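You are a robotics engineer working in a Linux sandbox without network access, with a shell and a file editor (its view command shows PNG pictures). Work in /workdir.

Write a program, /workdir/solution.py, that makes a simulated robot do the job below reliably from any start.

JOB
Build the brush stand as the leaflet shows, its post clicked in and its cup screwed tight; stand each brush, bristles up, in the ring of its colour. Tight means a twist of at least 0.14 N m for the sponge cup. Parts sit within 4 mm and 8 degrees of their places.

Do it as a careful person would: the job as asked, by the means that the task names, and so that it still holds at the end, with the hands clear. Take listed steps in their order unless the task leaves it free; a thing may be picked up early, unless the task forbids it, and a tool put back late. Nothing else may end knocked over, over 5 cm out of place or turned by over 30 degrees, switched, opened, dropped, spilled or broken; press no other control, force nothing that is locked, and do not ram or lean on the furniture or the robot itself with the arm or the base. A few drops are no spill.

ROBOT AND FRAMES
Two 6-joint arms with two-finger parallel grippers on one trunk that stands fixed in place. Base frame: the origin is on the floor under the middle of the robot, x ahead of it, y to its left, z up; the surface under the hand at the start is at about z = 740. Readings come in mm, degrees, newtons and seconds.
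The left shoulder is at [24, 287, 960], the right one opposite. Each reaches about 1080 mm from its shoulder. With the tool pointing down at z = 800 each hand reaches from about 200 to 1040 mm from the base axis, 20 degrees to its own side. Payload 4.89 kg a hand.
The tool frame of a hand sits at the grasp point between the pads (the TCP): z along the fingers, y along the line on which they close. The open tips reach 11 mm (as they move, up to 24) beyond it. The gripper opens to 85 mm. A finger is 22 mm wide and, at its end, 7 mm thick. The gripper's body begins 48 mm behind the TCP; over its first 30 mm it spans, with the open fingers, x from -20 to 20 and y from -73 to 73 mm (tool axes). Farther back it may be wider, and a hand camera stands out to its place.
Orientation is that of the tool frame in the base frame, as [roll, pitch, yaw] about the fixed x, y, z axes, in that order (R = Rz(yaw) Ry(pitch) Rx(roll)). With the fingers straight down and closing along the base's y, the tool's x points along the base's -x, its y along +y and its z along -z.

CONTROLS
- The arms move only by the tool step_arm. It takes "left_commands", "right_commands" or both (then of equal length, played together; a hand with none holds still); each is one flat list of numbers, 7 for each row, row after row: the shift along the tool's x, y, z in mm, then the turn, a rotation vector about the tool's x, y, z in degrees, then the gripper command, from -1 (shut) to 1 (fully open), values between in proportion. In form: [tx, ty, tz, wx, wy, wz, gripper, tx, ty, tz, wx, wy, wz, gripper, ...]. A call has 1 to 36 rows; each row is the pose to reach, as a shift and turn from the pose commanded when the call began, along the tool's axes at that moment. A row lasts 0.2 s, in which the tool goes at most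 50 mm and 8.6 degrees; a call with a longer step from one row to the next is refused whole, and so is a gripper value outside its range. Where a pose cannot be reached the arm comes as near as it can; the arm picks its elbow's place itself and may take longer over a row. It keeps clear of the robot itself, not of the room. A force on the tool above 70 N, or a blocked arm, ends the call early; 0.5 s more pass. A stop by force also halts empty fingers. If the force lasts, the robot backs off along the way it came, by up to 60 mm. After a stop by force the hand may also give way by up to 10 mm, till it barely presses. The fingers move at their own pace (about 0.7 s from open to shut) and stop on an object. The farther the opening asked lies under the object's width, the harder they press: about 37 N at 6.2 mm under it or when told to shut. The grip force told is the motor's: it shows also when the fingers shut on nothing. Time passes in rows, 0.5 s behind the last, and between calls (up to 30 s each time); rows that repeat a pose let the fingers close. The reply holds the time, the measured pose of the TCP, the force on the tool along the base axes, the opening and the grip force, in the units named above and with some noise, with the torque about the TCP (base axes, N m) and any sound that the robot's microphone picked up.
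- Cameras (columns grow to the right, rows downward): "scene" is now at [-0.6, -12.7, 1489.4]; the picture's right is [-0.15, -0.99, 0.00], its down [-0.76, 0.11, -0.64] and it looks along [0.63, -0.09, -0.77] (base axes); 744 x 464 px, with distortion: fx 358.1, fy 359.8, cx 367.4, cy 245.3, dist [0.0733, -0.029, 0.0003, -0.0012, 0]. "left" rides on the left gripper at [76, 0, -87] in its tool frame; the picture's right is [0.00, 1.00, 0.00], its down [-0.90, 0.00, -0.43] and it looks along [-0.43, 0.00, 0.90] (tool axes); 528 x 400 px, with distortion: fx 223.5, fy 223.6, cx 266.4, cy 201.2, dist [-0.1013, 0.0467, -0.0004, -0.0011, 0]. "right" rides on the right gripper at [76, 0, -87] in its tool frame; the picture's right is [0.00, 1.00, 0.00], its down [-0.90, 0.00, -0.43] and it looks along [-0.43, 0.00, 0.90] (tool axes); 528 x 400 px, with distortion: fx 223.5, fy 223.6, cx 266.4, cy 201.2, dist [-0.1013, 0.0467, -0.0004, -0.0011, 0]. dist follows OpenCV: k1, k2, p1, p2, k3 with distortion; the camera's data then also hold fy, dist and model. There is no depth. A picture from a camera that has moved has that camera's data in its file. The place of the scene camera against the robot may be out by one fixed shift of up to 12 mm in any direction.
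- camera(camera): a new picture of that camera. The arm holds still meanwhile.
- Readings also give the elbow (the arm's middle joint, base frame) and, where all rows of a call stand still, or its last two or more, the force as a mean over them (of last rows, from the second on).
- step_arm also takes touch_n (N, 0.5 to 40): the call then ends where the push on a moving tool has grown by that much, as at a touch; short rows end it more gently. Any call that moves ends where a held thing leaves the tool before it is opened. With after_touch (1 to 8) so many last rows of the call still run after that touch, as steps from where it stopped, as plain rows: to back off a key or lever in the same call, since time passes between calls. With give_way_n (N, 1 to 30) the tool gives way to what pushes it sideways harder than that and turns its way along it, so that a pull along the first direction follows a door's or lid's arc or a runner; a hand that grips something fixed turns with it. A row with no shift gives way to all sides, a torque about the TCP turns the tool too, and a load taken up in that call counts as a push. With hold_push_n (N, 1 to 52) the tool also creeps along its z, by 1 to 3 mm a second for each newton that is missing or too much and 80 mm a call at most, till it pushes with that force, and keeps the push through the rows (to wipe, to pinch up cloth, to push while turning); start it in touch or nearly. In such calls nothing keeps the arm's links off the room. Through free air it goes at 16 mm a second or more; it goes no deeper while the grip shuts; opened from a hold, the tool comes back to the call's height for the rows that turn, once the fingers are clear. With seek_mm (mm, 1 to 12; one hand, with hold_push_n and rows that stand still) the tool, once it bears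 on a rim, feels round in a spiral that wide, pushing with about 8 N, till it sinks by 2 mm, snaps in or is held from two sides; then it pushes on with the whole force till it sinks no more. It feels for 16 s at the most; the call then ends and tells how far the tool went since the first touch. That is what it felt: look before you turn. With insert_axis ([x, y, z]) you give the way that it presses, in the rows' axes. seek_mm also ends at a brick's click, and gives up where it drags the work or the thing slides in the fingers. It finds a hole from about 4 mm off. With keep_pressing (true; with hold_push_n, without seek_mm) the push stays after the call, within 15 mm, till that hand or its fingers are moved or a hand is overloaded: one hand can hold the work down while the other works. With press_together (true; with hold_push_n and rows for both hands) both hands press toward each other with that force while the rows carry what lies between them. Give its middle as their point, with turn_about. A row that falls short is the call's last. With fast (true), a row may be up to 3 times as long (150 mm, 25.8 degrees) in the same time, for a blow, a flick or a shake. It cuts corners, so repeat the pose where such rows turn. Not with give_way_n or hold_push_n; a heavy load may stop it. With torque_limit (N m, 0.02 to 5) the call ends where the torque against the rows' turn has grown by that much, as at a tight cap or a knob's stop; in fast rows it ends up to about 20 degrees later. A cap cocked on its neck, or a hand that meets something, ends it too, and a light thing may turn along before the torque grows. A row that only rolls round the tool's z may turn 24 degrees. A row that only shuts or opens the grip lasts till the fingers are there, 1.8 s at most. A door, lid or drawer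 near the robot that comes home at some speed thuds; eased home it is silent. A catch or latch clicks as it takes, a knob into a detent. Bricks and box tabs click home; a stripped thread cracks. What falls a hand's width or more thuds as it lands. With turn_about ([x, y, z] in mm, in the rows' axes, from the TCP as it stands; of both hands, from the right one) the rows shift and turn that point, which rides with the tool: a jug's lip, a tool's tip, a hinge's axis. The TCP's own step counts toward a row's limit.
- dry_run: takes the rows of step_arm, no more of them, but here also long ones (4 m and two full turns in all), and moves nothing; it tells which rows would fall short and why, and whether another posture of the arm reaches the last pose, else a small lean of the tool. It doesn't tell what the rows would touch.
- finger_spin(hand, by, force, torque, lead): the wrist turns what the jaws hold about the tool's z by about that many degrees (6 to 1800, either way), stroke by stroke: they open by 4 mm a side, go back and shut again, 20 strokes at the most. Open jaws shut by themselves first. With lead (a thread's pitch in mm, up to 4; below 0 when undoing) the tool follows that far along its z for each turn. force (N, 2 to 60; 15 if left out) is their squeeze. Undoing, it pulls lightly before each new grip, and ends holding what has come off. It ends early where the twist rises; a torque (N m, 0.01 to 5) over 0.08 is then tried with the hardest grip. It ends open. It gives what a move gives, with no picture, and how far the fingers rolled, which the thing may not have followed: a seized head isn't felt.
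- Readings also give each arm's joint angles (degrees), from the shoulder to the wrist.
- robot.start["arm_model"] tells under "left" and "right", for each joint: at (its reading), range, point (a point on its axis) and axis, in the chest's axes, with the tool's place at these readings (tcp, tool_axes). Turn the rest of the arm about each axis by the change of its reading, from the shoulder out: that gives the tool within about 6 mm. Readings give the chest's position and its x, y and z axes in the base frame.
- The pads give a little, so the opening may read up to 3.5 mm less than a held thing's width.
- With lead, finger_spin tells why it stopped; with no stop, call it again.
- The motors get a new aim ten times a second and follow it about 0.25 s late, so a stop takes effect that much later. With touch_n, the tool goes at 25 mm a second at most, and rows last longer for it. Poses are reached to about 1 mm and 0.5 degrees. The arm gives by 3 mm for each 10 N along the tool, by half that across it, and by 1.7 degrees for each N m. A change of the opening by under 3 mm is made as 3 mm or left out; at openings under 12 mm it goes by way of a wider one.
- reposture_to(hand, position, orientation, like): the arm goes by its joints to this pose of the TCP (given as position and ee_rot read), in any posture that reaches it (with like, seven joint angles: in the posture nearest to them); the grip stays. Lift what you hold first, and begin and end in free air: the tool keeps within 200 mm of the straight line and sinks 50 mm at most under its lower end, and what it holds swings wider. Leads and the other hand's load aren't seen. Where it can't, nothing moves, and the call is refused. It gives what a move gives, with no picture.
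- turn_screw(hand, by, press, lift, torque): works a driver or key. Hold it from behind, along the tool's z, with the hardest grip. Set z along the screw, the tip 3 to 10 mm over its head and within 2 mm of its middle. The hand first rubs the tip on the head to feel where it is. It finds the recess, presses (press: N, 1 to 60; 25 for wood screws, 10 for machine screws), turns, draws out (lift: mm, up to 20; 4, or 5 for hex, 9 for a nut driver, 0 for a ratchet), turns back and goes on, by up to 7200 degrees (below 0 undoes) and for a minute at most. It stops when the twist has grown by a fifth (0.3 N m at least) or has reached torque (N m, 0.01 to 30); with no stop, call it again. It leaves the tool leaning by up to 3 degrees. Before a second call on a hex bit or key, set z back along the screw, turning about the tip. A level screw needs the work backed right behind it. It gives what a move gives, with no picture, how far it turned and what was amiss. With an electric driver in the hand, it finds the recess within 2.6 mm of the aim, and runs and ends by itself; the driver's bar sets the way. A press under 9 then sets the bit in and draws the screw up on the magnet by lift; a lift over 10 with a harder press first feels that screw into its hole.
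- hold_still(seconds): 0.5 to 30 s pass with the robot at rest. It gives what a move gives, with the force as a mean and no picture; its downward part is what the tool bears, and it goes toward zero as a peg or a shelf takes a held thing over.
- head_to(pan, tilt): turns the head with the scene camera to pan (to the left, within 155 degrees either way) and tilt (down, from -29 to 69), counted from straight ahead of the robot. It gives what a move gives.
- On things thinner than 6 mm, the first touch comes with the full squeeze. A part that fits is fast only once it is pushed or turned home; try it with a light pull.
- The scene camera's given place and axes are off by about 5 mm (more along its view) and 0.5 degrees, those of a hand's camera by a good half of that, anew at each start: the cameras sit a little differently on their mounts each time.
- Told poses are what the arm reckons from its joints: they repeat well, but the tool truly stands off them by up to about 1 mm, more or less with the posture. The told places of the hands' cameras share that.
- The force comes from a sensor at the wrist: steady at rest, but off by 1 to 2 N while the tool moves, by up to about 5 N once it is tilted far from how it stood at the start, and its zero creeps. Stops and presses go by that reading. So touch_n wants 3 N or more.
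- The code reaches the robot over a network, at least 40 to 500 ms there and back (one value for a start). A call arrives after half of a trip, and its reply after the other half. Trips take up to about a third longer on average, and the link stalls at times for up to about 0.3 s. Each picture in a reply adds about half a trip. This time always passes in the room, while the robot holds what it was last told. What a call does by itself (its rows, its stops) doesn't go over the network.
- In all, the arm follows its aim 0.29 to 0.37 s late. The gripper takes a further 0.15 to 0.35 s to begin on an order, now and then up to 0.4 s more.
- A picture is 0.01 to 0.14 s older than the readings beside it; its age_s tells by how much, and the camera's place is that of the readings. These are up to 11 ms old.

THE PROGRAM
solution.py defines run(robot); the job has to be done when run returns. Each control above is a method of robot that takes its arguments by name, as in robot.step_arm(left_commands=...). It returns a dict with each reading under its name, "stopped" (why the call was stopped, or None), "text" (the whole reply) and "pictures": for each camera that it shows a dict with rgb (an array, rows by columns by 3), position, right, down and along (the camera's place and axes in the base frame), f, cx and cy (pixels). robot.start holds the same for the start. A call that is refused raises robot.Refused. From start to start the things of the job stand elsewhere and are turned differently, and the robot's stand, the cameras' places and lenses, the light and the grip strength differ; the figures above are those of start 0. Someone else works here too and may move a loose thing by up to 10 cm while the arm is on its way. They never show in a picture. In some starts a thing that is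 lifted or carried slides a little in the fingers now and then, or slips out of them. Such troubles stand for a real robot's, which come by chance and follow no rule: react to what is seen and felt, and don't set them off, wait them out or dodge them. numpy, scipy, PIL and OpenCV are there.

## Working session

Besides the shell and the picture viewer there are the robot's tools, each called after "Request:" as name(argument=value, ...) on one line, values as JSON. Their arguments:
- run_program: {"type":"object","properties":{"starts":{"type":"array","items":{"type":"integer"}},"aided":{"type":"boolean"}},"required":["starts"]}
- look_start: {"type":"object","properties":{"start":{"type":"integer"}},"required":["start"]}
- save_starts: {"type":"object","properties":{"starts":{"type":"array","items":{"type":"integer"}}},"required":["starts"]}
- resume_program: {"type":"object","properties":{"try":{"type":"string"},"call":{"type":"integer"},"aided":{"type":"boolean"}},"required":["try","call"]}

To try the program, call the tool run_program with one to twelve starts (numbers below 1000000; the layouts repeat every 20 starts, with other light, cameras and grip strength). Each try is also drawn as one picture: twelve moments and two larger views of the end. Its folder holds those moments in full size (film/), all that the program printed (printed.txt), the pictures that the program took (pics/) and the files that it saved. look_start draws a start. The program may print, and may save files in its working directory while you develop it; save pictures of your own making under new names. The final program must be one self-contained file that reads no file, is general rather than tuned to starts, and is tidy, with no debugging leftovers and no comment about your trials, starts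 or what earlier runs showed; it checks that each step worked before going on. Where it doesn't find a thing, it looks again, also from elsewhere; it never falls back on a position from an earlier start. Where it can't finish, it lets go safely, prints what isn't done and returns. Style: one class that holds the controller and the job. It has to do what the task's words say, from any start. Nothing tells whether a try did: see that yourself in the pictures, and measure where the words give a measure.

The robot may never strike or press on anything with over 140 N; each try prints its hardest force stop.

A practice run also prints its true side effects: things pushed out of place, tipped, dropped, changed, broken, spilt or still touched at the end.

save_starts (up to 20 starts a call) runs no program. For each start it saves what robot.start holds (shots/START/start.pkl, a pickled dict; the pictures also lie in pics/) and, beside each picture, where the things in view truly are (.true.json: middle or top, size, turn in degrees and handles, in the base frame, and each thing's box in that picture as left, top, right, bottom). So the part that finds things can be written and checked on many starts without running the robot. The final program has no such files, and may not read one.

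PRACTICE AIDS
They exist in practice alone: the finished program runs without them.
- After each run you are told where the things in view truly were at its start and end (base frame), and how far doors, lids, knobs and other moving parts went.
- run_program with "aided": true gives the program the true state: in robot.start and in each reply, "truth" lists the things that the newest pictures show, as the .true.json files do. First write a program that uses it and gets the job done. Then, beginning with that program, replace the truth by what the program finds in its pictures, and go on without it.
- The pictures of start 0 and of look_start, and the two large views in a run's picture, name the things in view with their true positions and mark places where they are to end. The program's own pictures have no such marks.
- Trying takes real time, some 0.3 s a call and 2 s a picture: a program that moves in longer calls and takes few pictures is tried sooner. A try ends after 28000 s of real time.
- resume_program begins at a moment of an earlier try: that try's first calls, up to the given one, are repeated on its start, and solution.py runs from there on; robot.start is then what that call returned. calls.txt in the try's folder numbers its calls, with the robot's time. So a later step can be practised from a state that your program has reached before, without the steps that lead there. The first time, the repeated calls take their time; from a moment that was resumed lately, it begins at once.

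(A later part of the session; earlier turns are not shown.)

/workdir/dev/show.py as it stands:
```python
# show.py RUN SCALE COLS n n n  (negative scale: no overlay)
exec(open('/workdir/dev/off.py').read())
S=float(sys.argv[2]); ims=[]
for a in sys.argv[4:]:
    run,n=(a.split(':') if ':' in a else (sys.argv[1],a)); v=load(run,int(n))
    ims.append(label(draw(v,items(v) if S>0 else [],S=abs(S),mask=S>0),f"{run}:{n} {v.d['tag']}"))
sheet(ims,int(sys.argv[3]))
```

```bash
cd /workdir && cat > dev/lg.sh <<'EOF'
#!/bin/bash
# lg.sh RUN_startN T0 T1 : compact log
awk -v a=$2 -v b=$3 '$1+0>=a && $1+0<=b && $1 ~ /^[0-9.]+$/' /workdir/runs/$1/log.txt | grep -vE " \. |> sightings|> measure|locate|find_stand|> pin_down|< study|> study|< find |< recover|! fetch|! take|! insert|> choose|< choose|> check_|< check_|> fetch|< fetch|< take" | sed -e 's/  */ /g' -e 's/np.float64//g' -e 's/array//g' -e 's/RuntimeError//' -e 's/cpu [0-9.]*//' | awk '/\* view/{printf "v%s ", $4; next} {print}' | cut -c1-${4:-190}
EOF
chmod +x dev/lg.sh; dev/lg.sh 025_start171 520 1900 | head -150
```

```text
 525.9 > insert right purple
 531.8 DROP purple tip at [733.4 -48.8 929.5]
 533.8 ! install ('the purple left the fingers')
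 533.8 > recover right purple False
v63 v64  563.1 > find_brushes right ['yellow', 'red', 'teal', 'pink', 'white', 'orange', 'blue', 'green']
v65 v66 v67  578.0 < find_brushes  block [ 642.9 -303.1 758. ] yaw 0.9 tilt 0.0 | err [0.9 0.9 0. ] yaw 1.0 tilt 0
v68  578.0 > unseen right ['purple']
v69 v70 v71 v72  600.5 score [('purple', 0.04)]
 600.5 < unseen ['purple'] 
 600.5 > find right purple
v73 v74 v75 v76  616.6 [(0.39, [714, -59, 861], 22)]
v77 v78 v79  634.3 []
 634.3 < pin_down False 
v80 v81 v82 v83  653.0 []
v84 v85 v86 v87  670.5 [(0.36, [677, -25, 878], 62)]
v88 v89 v90  688.0 [(0.33, [726, -46, 811], 100), (0.32, [721, -65, 838], 36)]
 688.0 < pin_down False 
v91 v92 v93 v94  706.9 [(0.57, [709, -95, 936], 21), (0.48, [710, -93, 935], 27), (0.42, [719, -70, 837], 43)]
v95 v96 v97  724.8 []
 724.8 < pin_down False 
v98 v99 v100  743.7 [(0.32, [718, -37, 837], 119), (0.31, [725, -57, 834], 37)]
 743.7 < pin_down False 
v101 v102 v103  764.7 [(0.41, [721, -60, 835], 40)]
 764.7 < pin_down False 
v104  772.9 [(1.01, [724, -59, 828], 54), (0.61, [713, -36, 884], 19), (0.49, [734, -102, 758], 43), (0.3, [702, -17, 921], 157)]
v105 v106 v107  791.6 []
 791.6 < pin_down False 
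v108 v109 v110  810.7 [(0.33, [715, -58, 851], 32)]
 810.7 < pin_down False 
v111 v112 v113 v114  837.2 [(0.3, [725, -59, 826], 52)]
 837.2 < pin_down False 
 837.2 > find_brushes right ['yellow', 'red', 'teal', 'pink', 'white', 'orange', 'blue', 'green', 'purple']
v115 v116 v117  855.6 < find_brushes  block [ 643. -303.3 758. ] yaw 0.9 tilt 0.0 | err [1. 0.7 0. ] yaw 1.0 tilt 0
 855.6 > install right purple
 855.6 > take right purple
 855.6 [((0.08), ([90., 45., 0.]), 40.0), ((0.1), ([120.1, 45. , 0. ]), 40.0)]
v118  863.1 ! install ('the purple is not where it was')
 863.1 > recover right purple False
v119 v120  892.0 > find_brushes right ['purple', 'yellow', 'red', 'teal', 'pink', 'white', 'orange', 'blue', 'green']
v121 v122 v123  907.0 < find_brushes  block [ 643. -302.9 758. ] yaw 0.9 tilt 0.0 | err [1. 1.1 0. ] yaw 1.0 tilt 0
 907.0 > install right purple
 907.0 > take right purple
 907.0 [((0.08), ([90., 45., 0.]), 40.0), ((0.1), ([120.1, 45. , 0. ]), 40.0)]
v124  914.2 ! install ('the purple is not where it was')
 914.2 > recover right purple True
v125 v126  944.5 > find_brushes right ['purple', 'yellow', 'red', 'teal', 'pink', 'white', 'orange', 'blue', 'green']
v127 v128 v129  959.4 < find_brushes  block [ 642.9 -303.1 758. ] yaw 0.9 tilt 0.0 | err [0.9 0.9 0. ] yaw 1.0 tilt 0
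v130  959.4 > unseen right ['purple']
v131 v132 v133 v134  983.2 score [('purple', 0.04)]
 983.2 < unseen ['purple'] 
 983.2 > find right purple
v135 v136 v137 v138 1001.6 [(0.33, [686, -109, 883], 136)]
v139 v140 v141 1019.2 [(0.32, [717, -35, 835], 133)]
1019.2 < pin_down False 
v142 v143 v144 v145 1041.0 []
v146 v147 v148 v149 1058.0 []
v150 v151 v152 v153 1080.5 [(0.41, [754, -788, 889], 43)]
v154 v155 v156 1097.9 []
1097.9 < pin_down False 
v157 v158 v159 v160 1116.0 []
1116.0 > find_brushes right ['yellow', 'red', 'teal', 'pink', 'white', 'orange', 'blue', 'green', 'purple']
v161 v162 v163 1131.9 < find_brushes  block [ 642.8 -303.2 758. ] yaw 0.9 tilt 0.0 | err [0.8 0.8 0. ] yaw 1.0 tilt 0
1131.9 > install right purple
1131.9 > take right purple
1131.9 [((0.08), ([90., 45., 0.]), 40.0), ((0.1), ([120.1, 45. , 0. ]), 40.0)]
v164 1139.1 ! install ('the purple is not where it was')
1139.1 > recover right purple False
v165 v166 1166.3 > find_brushes right ['purple', 'yellow', 'red', 'teal', 'pink', 'white', 'orange', 'blue', 'green']
v167 v168 v169 1182.8 < find_brushes  block [ 643. -303.1 758. ] yaw 0.9 tilt 0.0 | err [1. 0.9 0. ] yaw 1.0 tilt 0
1182.8 > install right purple
1182.8 > take right purple
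1182.8 [((0.08), ([90., 45., 0.]), 40.0), ((0.1), ([120.1, 45. , -0. ]), 40.0)]
v170 1190.4 ! install ('the purple is not where it was')
1190.4 > let_go right
1199.0 < let_go 
1199.0 > install left purple
1199.0 > take left purple
1199.0 []
1199.0 [((0.38), ([ 60. , -42.7, -0. ]), 40.0), ((0.08), ([-119.9, 45. , 0. ]), 40.0)]
1199.0 [((0.38), ([-60. , -42.7, 0. ]), 40.0), ((0.08), ([-119.9, 45. , 0. ]), 40.0)]
1199.0 [((0.34), ([ 0. , -32.7, 0. ]), 40.0), ((0.08), ([-104.9, 55. , 0. ]), 40.0)]
1199.0 [((0.41), ([120. , -42.7, 0. ]), 40.0), ((0.08), ([-119.9, 45. , 0. ]), 40.0)]
1199.0 [((0.4), ([-120. , -42.7, -0. ]), 40.0), ((0.08), ([-119.9, 45. , 0. ]), 40.0)]
1199.0 []
1199.0 > take left purple
1199.0 [((0.23), ([ 0., 50., -0.]), 40.0), ((0.46), ([ 60. , -37.7, -0. ]), 40.0)]
v171 1276.3 ! install ('the purple is not where it was')
1276.3 > recover left purple False
v172 v173 1307.7 > find_brushes left ['purple', 'yellow', 'red', 'teal', 'pink', 'white', 'orange', 'blue', 'green']
v174 1314.8 < find_brushes  block [ 642.7 -303.3 758. ] yaw 1.2 tilt 0.0 | err [0.7 0.7 0. ] yaw 1.0 tilt 0
1314.8 > install left purple
1314.8 > take left purple
1314.8 [((0.05), ([-75., 45., 0.]), 40.0), ((0.1), ([-120.2, 45. , 0. ]), 40.0)]
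v175 v176 v177 1336.1 > insert left purple
v178 1342.4 held [60.1 -0. 75.1] [-40.5 0. -40.5] purple [733.1 -48.7 908.6] yaw -45.3 tilt 0.1 | err [16.1 14.3 75.6] yaw 46.0 tilt 33
1342.4 < measure True  
v179 1352.3 held [61.4 0. 73.8] [-41.4 -0. -39.6] purple [733.6 -48.5 909. ] yaw -43.9 tilt 1.2 | err [17.6 16.5 76. ] yaw 44.0 tilt 33
1352.3 CORRECTED purple [0.9 1.6 0. ] turn 1.2 was err [17.5 16.4 76. ] yaw 44.0 tilt 33
1352.3 < measure True  
v180 1364.3 held [63.6 0. 71. ] [-43. 0. -37.9] purple [734.1 -51.4 909.2] yaw -46.6 tilt 2.4 | err [18.1 14.6 76.2] yaw 42.0 tilt 33
1364.3 CORRECTED purple [1.8 3. 0.3] turn 2.4 was err [17.9 14.4 75.9] yaw 42.0 tilt 33
1364.3 < measure True  
v181 1385.0 held [71.9 -0. 62.1] [-48. 0. -31.3] purple [733.9 -52.2 908.4] yaw -48.2 tilt 8.5 | err [17.9 13.8 75.4] yaw 42.0 tilt 33
1385.0 CORRECTED purple [ 6.6 10.2 -0.3] turn 8.2 was err [17.5 13.1 76.6] yaw 42.0 tilt 33
1385.0 < measure True  
1405.3 ! install ('the purple does not go in')
1405.3 > put_back left
1407.5 > put_down left
1434.8 ["left joints allow a turn about the tool's z of: [140.0, -200.0]", 'the left tool went since the first touch: [-0.6, 0.1, -2.9]']
1443.1 > release left
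1447.0 < release 
1447.0 < put_down 
1447.0 < put_back 
1447.0 > recover left purple False
v182 v183 1479.0 > find_brushes left ['purple', 'yellow', 'red', 'teal', 'pink', 'white', 'orange', 'blue', 'green']
v184 1486.1 < find_brushes  block [ 642.1 -302. 758. ] yaw 1.3 tilt 0.0 | err [1.1 1. 0. ] yaw 1.0 tilt 0
1486.1 > install left purple
1486.1 > take left purple
1486.1 [((0.05), ([-75., 45., 0.]), 40.0), ((0.1), ([-123.2, 45. , 0. ]), 40.0)]
v185 1495.0 ! install ('the purple is not where it was')
1495.0 > recover left purple True
v186 v187 1527.8 > find_brushes left ['purple', 'yellow', 'red', 'teal', 'pink', 'white', 'orange', 'blue', 'green']
v188 1534.8 < find_brushes  block [ 642.2 -301.9 758. ] yaw 1.3 tilt 0.0 | err [1.2 1.1 0. ] yaw 1.0 tilt 0
v189 1534.8 > unseen left ['purple']
v190 v191 v192 v193 1560.5 score [('purple', 0.02)]
1560.5 < unseen ['purple'] 
1560.5 > find left purple
v194 v195 1569.9 []
v196 v197 1581.2 [(0.59, [514, -738, 852], 108), (0.59, [524, -766, 836], 104), (0.5, [532, -731, 847], 113), (0.39, [539, -733, 845], 73)]
v198 v199 v200 v201 1614.4 [(0.41, [774, -43, 797], 110), (0.31, [689, -32, 849], 72)]
v202 v203 v204 1633.2 [(0.49, [717, -65, 831], 32), (0.43, [724, -62, 820], 37)]
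1633.2 < pin_down False 
v205 v206 v207 1652.0 [(0.32, [704, -19, 854], 148)]
1652.0 < pin_down False 
v208 v209 v210 1671.0 [(0.65, [717, -62, 839], 35), (0.61, [720, -59, 835], 37)]
v211 v212 v213 1687.7 []
1687.7 < pin_down False 
v214 v215 v216 1706.2 []
1706.2 < pin_down False 
1706.2 > find_brushes left ['yellow', 'red', 'teal', 'pink', 'white', 'orange', 'blue', 'green', 'purple']
v217 1715.7 < find_brushes  block [ 641.9 -301.7 758. ] yaw 1.3 tilt 0.0 | err [0.9 1.3 0. ] yaw 1.0 tilt 0
1715.7 > install left purple
1715.7 > take left purple
1715.7 [((0.05), ([-75., 45., 0.]), 40.0), ((0.1), ([-123.2, 45. , 0. ]), 40.0)]
v218 v219 v220 1730.2 ! install ('the purple is not where it was')
1730.2 > recover left purple False
v221 v222 1762.3 > find_brushes left ['purple', 'yellow', 'red', 'teal', 'pink', 'white', 'orange', 'blue', 'green']
v223 1769.4 < find_brushes  block [ 642.2 -301.9 758. ] yaw 1.4 tilt 0.0 | err [1.2 1.1 0. ] yaw 1.0 tilt 0
1769.4 > install left purple
1769.4 > take left purple
```

```bash
cd /workdir && dev/lg.sh 025_start160 330 570 | head -50; awk '$1>355 && $1<375' runs/025_start160/log.txt | cut -c1-200
```

```text
 330.4 < release 
v43  330.4 < measure True  
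 330.4 > unseen left ['gold sleeve']
 330.4 score [('gold sleeve', 0.4)]
 330.4 < unseen [] 
 330.4 < install  gold sleeve [570.5 -51.3 838. ] yaw -0.2 tilt 0.0 | err [-1.5 -0.3 0. ] yaw -1.0 tilt 0
 330.4 > install left cup
v44 v45 v46  346.1 [(0.92, [494, 177, 770], 0), (0.85, [497, 178, 774], 69)]
 346.1 < pin_down True  cup [493.8 177.4 769.5] yaw -1.0 tilt 0.0 | err [-1.2 -0.6 0.5] yaw 0.0 tilt 0
 346.1 > take left cup
 346.1 [((0.04), ([14., -0., 0.]), 65), ((0.02), ([-30.2, -0. , 0. ]), 65)]
v47  354.3 < measure True  cup [493.6 177.4 769.5] yaw -1.0 tilt 0.0 | err [-1.4 -0.6 0.5] yaw 0.0 tilt 0
v48  357.7 < measure True  cup [493.9 177.4 769.5] yaw -1.0 tilt 0.0 | err [-1.1 -0.6 0.5] yaw 0.0 tilt 0
v49  361.0 < measure True  cup [493.9 177.4 769.5] yaw -1.0 tilt 0.0 | err [-1.1 -0.6 0.5] yaw 0.0 tilt 0
 365.8 > insert left cup
 368.1 ! install ('the cup left the fingers')
 368.1 > recover left cup False
v50 v51  401.8 > find_parts left
v52 v53 v54 v55  419.6 > search ['cup', 'egg']
 419.6 [(0.73, [499, 140, 770], 0), (0.72, [502, 141, 774], 69)]
 419.6 [(0.88, [460, 111, 783], 0), (0.76, [460, 104, 773], 114), (0.76, [460, 105, 775], 95), (0.74, [461, 105, 777], 77)]
 419.6 < search []  
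 419.6 < find_parts 
 419.6 > install left cup
v56 v57 v58  437.3 [(0.69, [501, 139, 770], 0), (0.68, [504, 140, 774], 69)]
 437.3 < pin_down True  cup [500. 143.5 773.5] yaw -85.0 tilt 70.3 | err [-1. -0.5 -0.5] yaw -54.0 tilt 69
 437.3 [((0.03), ([-15., -0., 0.]), 65), ((0.02), ([-30.3, -0. , 0. ]), 65)]
 437.3 [((0.03), ([-15., -0., 0.]), 65), ((0.02), ([-30.3, -0. , 0. ]), 65)]
 437.3 > take left cup
 437.3 []
 437.3 [((0.09), ([ 60., -24., 0.]), 65), ((0.02), ([-30.3, 45. , 0. ]), 65)]
 437.3 [((0.08), ([-60., -24., 0.]), 65), ((0.02), ([-30.3, 45. , 0. ]), 65)]
 437.3 [((0.07), ([ -0., -24., 0.]), 65), ((0.02), ([-30.3, 45. , 0. ]), 65)]
 437.3 [((0.12), ([120., -24., 0.]), 65), ((0.02), ([-30.3, 45. , 0. ]), 65)]
 437.3 [((0.11), ([-120., -24., 0.]), 65), ((0.02), ([-30.3, 45. , 0. ]), 65)]
 437.3 [((0.05), ([ 0., 14., 0.]), 65), ((0.05), ([ 29.7, -55. , 0. ]), 65)]
 437.3 [((0.09), ([ 60., -24., 0.]), 65), ((0.02), ([-30.3, 45. , 0. ]), 65)]
 437.3 [((0.08), ([-60., -24., 0.]), 65), ((0.02), ([-30.3, 45. , 0. ]), 65)]
 437.3 [((0.07), ([ -0., -24., 0.]), 65), ((0.02), ([-30.3, 45. , 0. ]), 65)]
 437.3 [((0.12), ([120., -24., 0.]), 65), ((0.02), ([-30.3, 45. , 0. ]), 65)]
 437.3 [((0.11), ([-120., -24., 0.]), 65), ((0.02), ([-30.3, 45. , 0. ]), 65)]
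 437.3 [((0.06), ([-0., 14., 0.]), 65), ((0.05), ([ 29.7, -55. , 0. ]), 65)]
 437.3 > take left cup
 437.3 []
 437.3 ! install ('there is no free way to take the cup')
 437.3 > recover left cup False
v59 v60  525.2 > find_parts left
v61 v62 v63 v64  544.6 > search ['cup', 'egg']
 544.6 [(0.72, [499, 140, 770], 0), (0.71, [501, 141, 774], 69)]
 544.6 [(0.89, [460, 111, 783], 0), (0.77, [461, 104, 773], 114), (0.76, [460, 104, 775], 95), (0.75, [461, 105, 777], 77)]
 357.7     . step l [493.8 177.2 819.5] [14.2  0.1 -0.1] F [0.2 0.3 0.3] g 64.7 0.1 {'touch_n': 5}  
 357.7     * view 48 left
 357.7     > measure cup
 357.7     < measure True cpu 0.0 cup [493.9 177.4 769.5] yaw -1.0 tilt 0.0 | err [-1.1 -0.6  0.5] yaw 0.0 tilt 0
 361.0     . step l [493.4 177.2 789.1] [14.2  0.1 -0.1] F [0.  0.3 0.2] g 64.7 0.1 {'touch_n': 5}  
 361.0     * view 49 left
 361.0     > measure cup
 361.0     < measure True cpu 0.0 cup [493.9 177.4 769.5] yaw -1.0 tilt 0.0 | err [-1.1 -0.6  0.5] yaw 0.0 tilt 0
 363.5     . step l [493.4 177.2 789.3] [14.2  0.1 -0.1] F [-0.2  0.3  0.4] g 40.3 28.9   
 363.5    < take  cpu 0.8
 365.8    . step l [493.6 177.  804.8] [14.2  0.1 -0.1] F [ 0.1  0.4 -1. ] g 40.3 29.0 {'touch_n': 6}  
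 365.8   < fetch  cpu 1.6
 365.8   > insert left cup
 368.1    . step l [493.1 177.2 926.1] [14.2  0.1 -0.1] F [ 0.4  0.3 -0.8] g 0.0 22.2  stopped in row 5 (left hand): the held thing left the tool; the commanded pose is now the measured one ['heard: t
 368.1   ! insert RuntimeError('the cup left the fingers')
 368.1  ! install RuntimeError('the cup left the fingers')
 368.1  > recover left cup False
 369.9   . step l [493.3 177.4 986.3] [14.2  0.1 -0.1] F [ 0.3  0.4 -0.5] g 0.0 22.8   
 372.0   . step l [ 492.9  177.1 1019.9] [14.2  0.1 -0.1] F [ 0.1  0.1 -0.1] g 0.0 23.5   
```

```bash
cd /workdir && python3 dev/show.py 025_start160 1.2 3 56 57 58
```

```text
(no output)
```

View /workdir/pics/a.png

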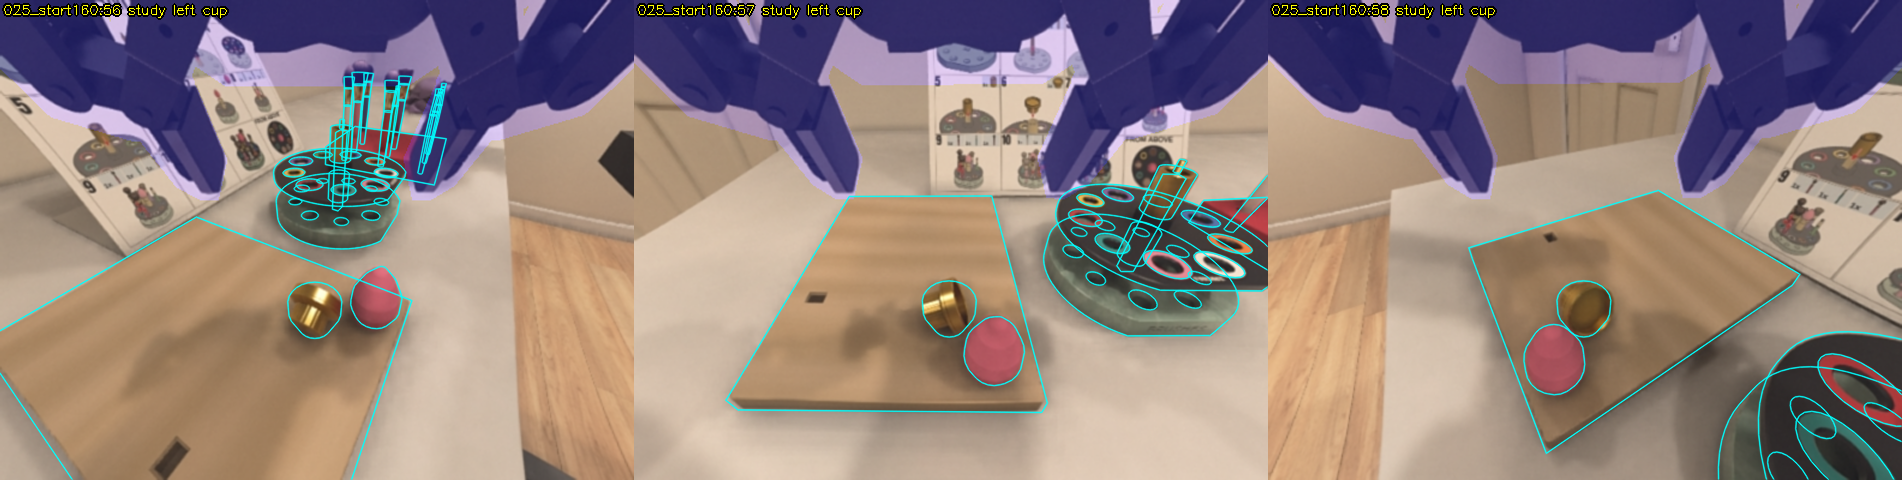

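```bash
cd /workdir && for f in runs/0{1,2}*/log.txt; do grep -n "left the tool" $f | while IFS=: read n rest; do if ! sed -n "$((n-2)),$((n+3))p" $f | grep -q DROP; then echo "$f $(echo $rest | cut -c1-90) $(sed -n "$n,$((n+4))p" $f | grep -m1 '!' | sed 's/.*Error//')"; fi; done; done 2>/dev/null | head -30; ls -d runs/0{1,2}* | wc -l; ls -d runs/02* | wc -l
```

```text
runs/017_start17/log.txt 409.8 . step l [297.9 206.6 845. ] [ 2.5 -0.1 -0.1] F [-0.3 -0.3 -1.4] g 32.0 0.1 stopped  
runs/020_start117/log.txt 281.7 . step l [341.2 386.7 926.6] [15.1 0.2 0.3] F [ 0.1 0.3 -0.7] g 0.0 13.9 stopped in  ('the cup left the fingers')
runs/021_start122/log.txt 412.1 . step l [418.7 184.6 792.2] [-14.9 -0. -0.2] F [-0.4 0.3 -1.3] g 38.0 1.5 stopped i 
runs/021_start126/log.txt 409.1 . step l [465.3 21.2 791.7] [-30.3 0.1 -0. ] F [-0.2 0.3 0.4] g 32.8 7.1 stopped in  
runs/021_start129/log.txt 497.2 . step l [424.8 118.4 791.7] [-30.1 0.1 -0.1] F [-0.2 1.1 2.3] g 33.3 9.4 stopped in ('the left hand was held up')
runs/021_start129/log.txt 498.4 . step l [424.7 118.6 804.1] [-30.1 0.1 -0.1] F [0.2 0.9 0.2] g 35.6 1.8 {'touch_n': ('the left hand was held up')
runs/021_start129/log.txt 500.9 . step l [424.9 118.5 791.4] [-30. -0. 0.] F [0.1 0.6 1. ] g 40.3 1.7 stopped in row ('the left hand was held up')
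runs/021_start129/log.txt 503.7 . step l [424.6 118.6 806.9] [-30. -0. 0.] F [0. 1. 0.] g 32.5 1.0 {'touch_n': 6} st 
runs/021_start129/log.txt 577.7 . step l [424.3 118.3 792.3] [-30. 0.1 -0.1] F [-0.4 0.9 1.1] g 39.3 1.4 stopped in  
runs/021_start129/log.txt 579.2 . step l [423.8 118.5 808.4] [-30. -0. -0.1] F [-0.1 1.1 0.4] g 32.0 2.3 {'touch_n': 
runs/021_start131/log.txt 469.6 . step l [553.6 171.8 792.1] [-14.8 -0. -0.1] F [1. 0.6 0.6] g 38.8 1.9 stopped in r 
runs/021_start131/log.txt 471.2 . step l [553.7 171.9 805.2] [-14.8 -0. -0. ] F [0.1 0.2 0.2] g 31.3 5.1 {'touch_n': 
runs/022_start129/log.txt 497.1 . step l [425. 118.4 791.5] [-30.1 0.1 -0.1] F [0.9 1.1 1.6] g 34.1 5.6 stopped in r 
runs/022_start129/log.txt 498.4 . step l [425. 118.4 791.2] [-30.1 0.1 -0. ] F [0.3 1.2 2.5] g 34.3 7.2 stopped in r 
runs/022_start129/log.txt 541.9 . step l [425.2 118.3 792.5] [-30.1 0.1 -0.1] F [0.1 0.7 1.2] g 35.1 3.7 stopped in  
runs/023_start132/log.txt 263.8 . step l [623.2 185.1 914.8] [-30.5 -0. 0.3] F [-0.2 0. -0.3] g 0.0 18.0 stopped in  ('the disc left the fingers')
runs/023_start135/log.txt 539.3 . step r [ 587.1 -184.3 1025.8] [99.2 34.9 0.2] F [ 0.5 -1.5 0. ] g 0.0 31.7 stopped ('the green left the fingers')
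runs/024_start143/log.txt 549.2 . step r [ 644.3 -181.2 1045.2] [-38.4 45.2 -0.2] F [-1.6 0.5 -2.3] g 0.0 33.2 stopp ('the yellow left the fingers')
runs/024_start151/log.txt 788.6 . step r [607.5 -71. 982.8] [13.8 32.5 0.1] F [-0.6 -0.4 -1.6] g 0.0 20.4 stopped in 
runs/025_start160/log.txt 368.1 . step l [493.1 177.2 926.1] [14.2 0.1 -0.1] F [ 0.4 0.3 -0.8] g 0.0 22.2 stopped in ('the cup left the fingers')
73
47
```

```bash
cd /workdir && dev/lg.sh 025_start163 533 700 | head -50; awk '$1>655 && $1<675' runs/025_start163/log.txt | cut -c1-200 | head -30
```

```text
 533.0 DROP purple tip at [730.3 -50.8 929.5]
 534.7 ! install ('the purple left the fingers')
 534.7 > recover right purple False
v63 v64  563.1 > find_brushes right ['yellow', 'red', 'teal', 'pink', 'white', 'orange', 'blue', 'green']
v65 v66 v67  578.1 < find_brushes  block [ 656. -305.3 758. ] yaw 0.9 tilt 0.0 | err [-1. 0.7 0. ] yaw 1.0 tilt 0
v68  578.1 > unseen right ['purple']
v69 v70 v71 v72  602.3 score [('purple', -0.05)]
 602.3 < unseen ['purple'] 
 602.3 > find right purple
v73 v74 v75 v76  617.2 [(0.78, [743, -32, 834], 33), (0.78, [744, -32, 833], 33), (0.67, [744, -32, 834], 33), (0.65, [743, -32, 834], 33)]
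v77 v78 v79  636.3 [(0.99, [744, -32, 833], 33), (0.88, [744, -32, 833], 33), (0.85, [744, -32, 834], 33)]
 636.3 < pin_down True  purple [744. -31.6 833.4] yaw 56.2 tilt 33.7 | err [-0. 1.4 0.4] yaw 48.0 tilt 33
 636.3 > install right purple
v80 v81 v82  655.3 [(1.0, [744, -31, 833], 33), (1.0, [744, -31, 834], 33), (0.87, [744, -32, 834], 33), (0.86, [744, -31, 834], 33)]
 655.3 < pin_down True  purple [744.2 -31.4 833.5] yaw 56.7 tilt 33.4 | err [0.2 1.6 0.5] yaw 48.0 tilt 33
 655.3 > take right purple
 655.3 [((0.09), ([-14.2, 43.7, -47.4]), 40.0), ((0.1), ([119.3, 45. , 0. ]), 40.0)]
 666.1 ! install ('step_arm was refused: row 2 steps farther than a row can; nothing moved')
 666.1 > recover right purple False
 668.5 ! recover ('step_arm was refused: row 2 steps farther than a row can; nothing moved')
 668.5 > recover right purple True
 671.1 ! recover ('step_arm was refused: row 2 steps farther than a row can; nothing moved')
 671.1 > recover right purple False
v83 v84 
 655.3     . step r [ 718.   -77.9 1001.7] [60.1 28.   0.1] F [ 0.7 -0.4 -0.3] g 85.0 0.1   
 655.3     * view 82 right
 655.3     > pin_down purple
 655.3      > sightings purple
 655.3         [(1.0, [744, -31, 833], 33), (1.0, [744, -31, 834], 33), (0.87, [744, -32, 834], 33), (0.86, [744, -31, 834], 33)]
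 655.3     < pin_down True cpu 2.5 purple [744.2 -31.4 833.5] yaw 56.7 tilt 33.4 | err [0.2 1.6 0.5] yaw 48.0 tilt 33
 655.3    < study True cpu 2.7 purple [744.2 -31.4 833.5] yaw 56.7 tilt 33.4 | err [0.2 1.6 0.5] yaw 48.0 tilt 33
 655.3    > take right purple
 655.3     > choose_grasp right purple
 655.3        [(np.float64(0.09), array([-14.2,  43.7, -47.4]), 40.0), (np.float64(0.1), array([119.3,  45. ,   0. ]), 40.0)]
 655.3     < choose_grasp  cpu 2.1
 666.1     . step r [ 723.1   15.2 1000.9] [  0.4  40.4 -38.2] F [ 0.9  0.3 -0.7] g 40.2 0.1   
 666.1    ! take RuntimeError('step_arm was refused: row 2 steps farther than a row can; nothing moved')
 666.1   ! fetch RuntimeError('step_arm was refused: row 2 steps farther than a row can; nothing moved')
 666.1  ! install RuntimeError('step_arm was refused: row 2 steps farther than a row can; nothing moved')
 666.1  > recover right purple False
 668.5   . step r [ 690.    55.5 1039.8] [  0.   40.4 -38.2] F [ 1.4 -0.3 -0.9] g 40.2 0.0   
 668.5  ! recover RuntimeError('step_arm was refused: row 2 steps farther than a row can; nothing moved')
 668.5  > recover right purple True
 671.1   . step r [ 656.3   95.2 1079. ] [  0.   40.4 -38.1] F [ 1.2  0.2 -0.4] g 40.2 0.1   
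 671.1  ! recover RuntimeError('step_arm was refused: row 2 steps farther than a row can; nothing moved')
 671.1  > recover right purple False
 673.9   . step r [ 623.3  135.5 1117. ] [  0.   40.4 -38.2] F [ 1.3 -0.4 -0.9] g 40.2 0.1   
```

```bash
cd /workdir && python3 dev/show.py 025_start171 -1.2 3 77 78 79 101 102 103
```

```text
(no output)
```

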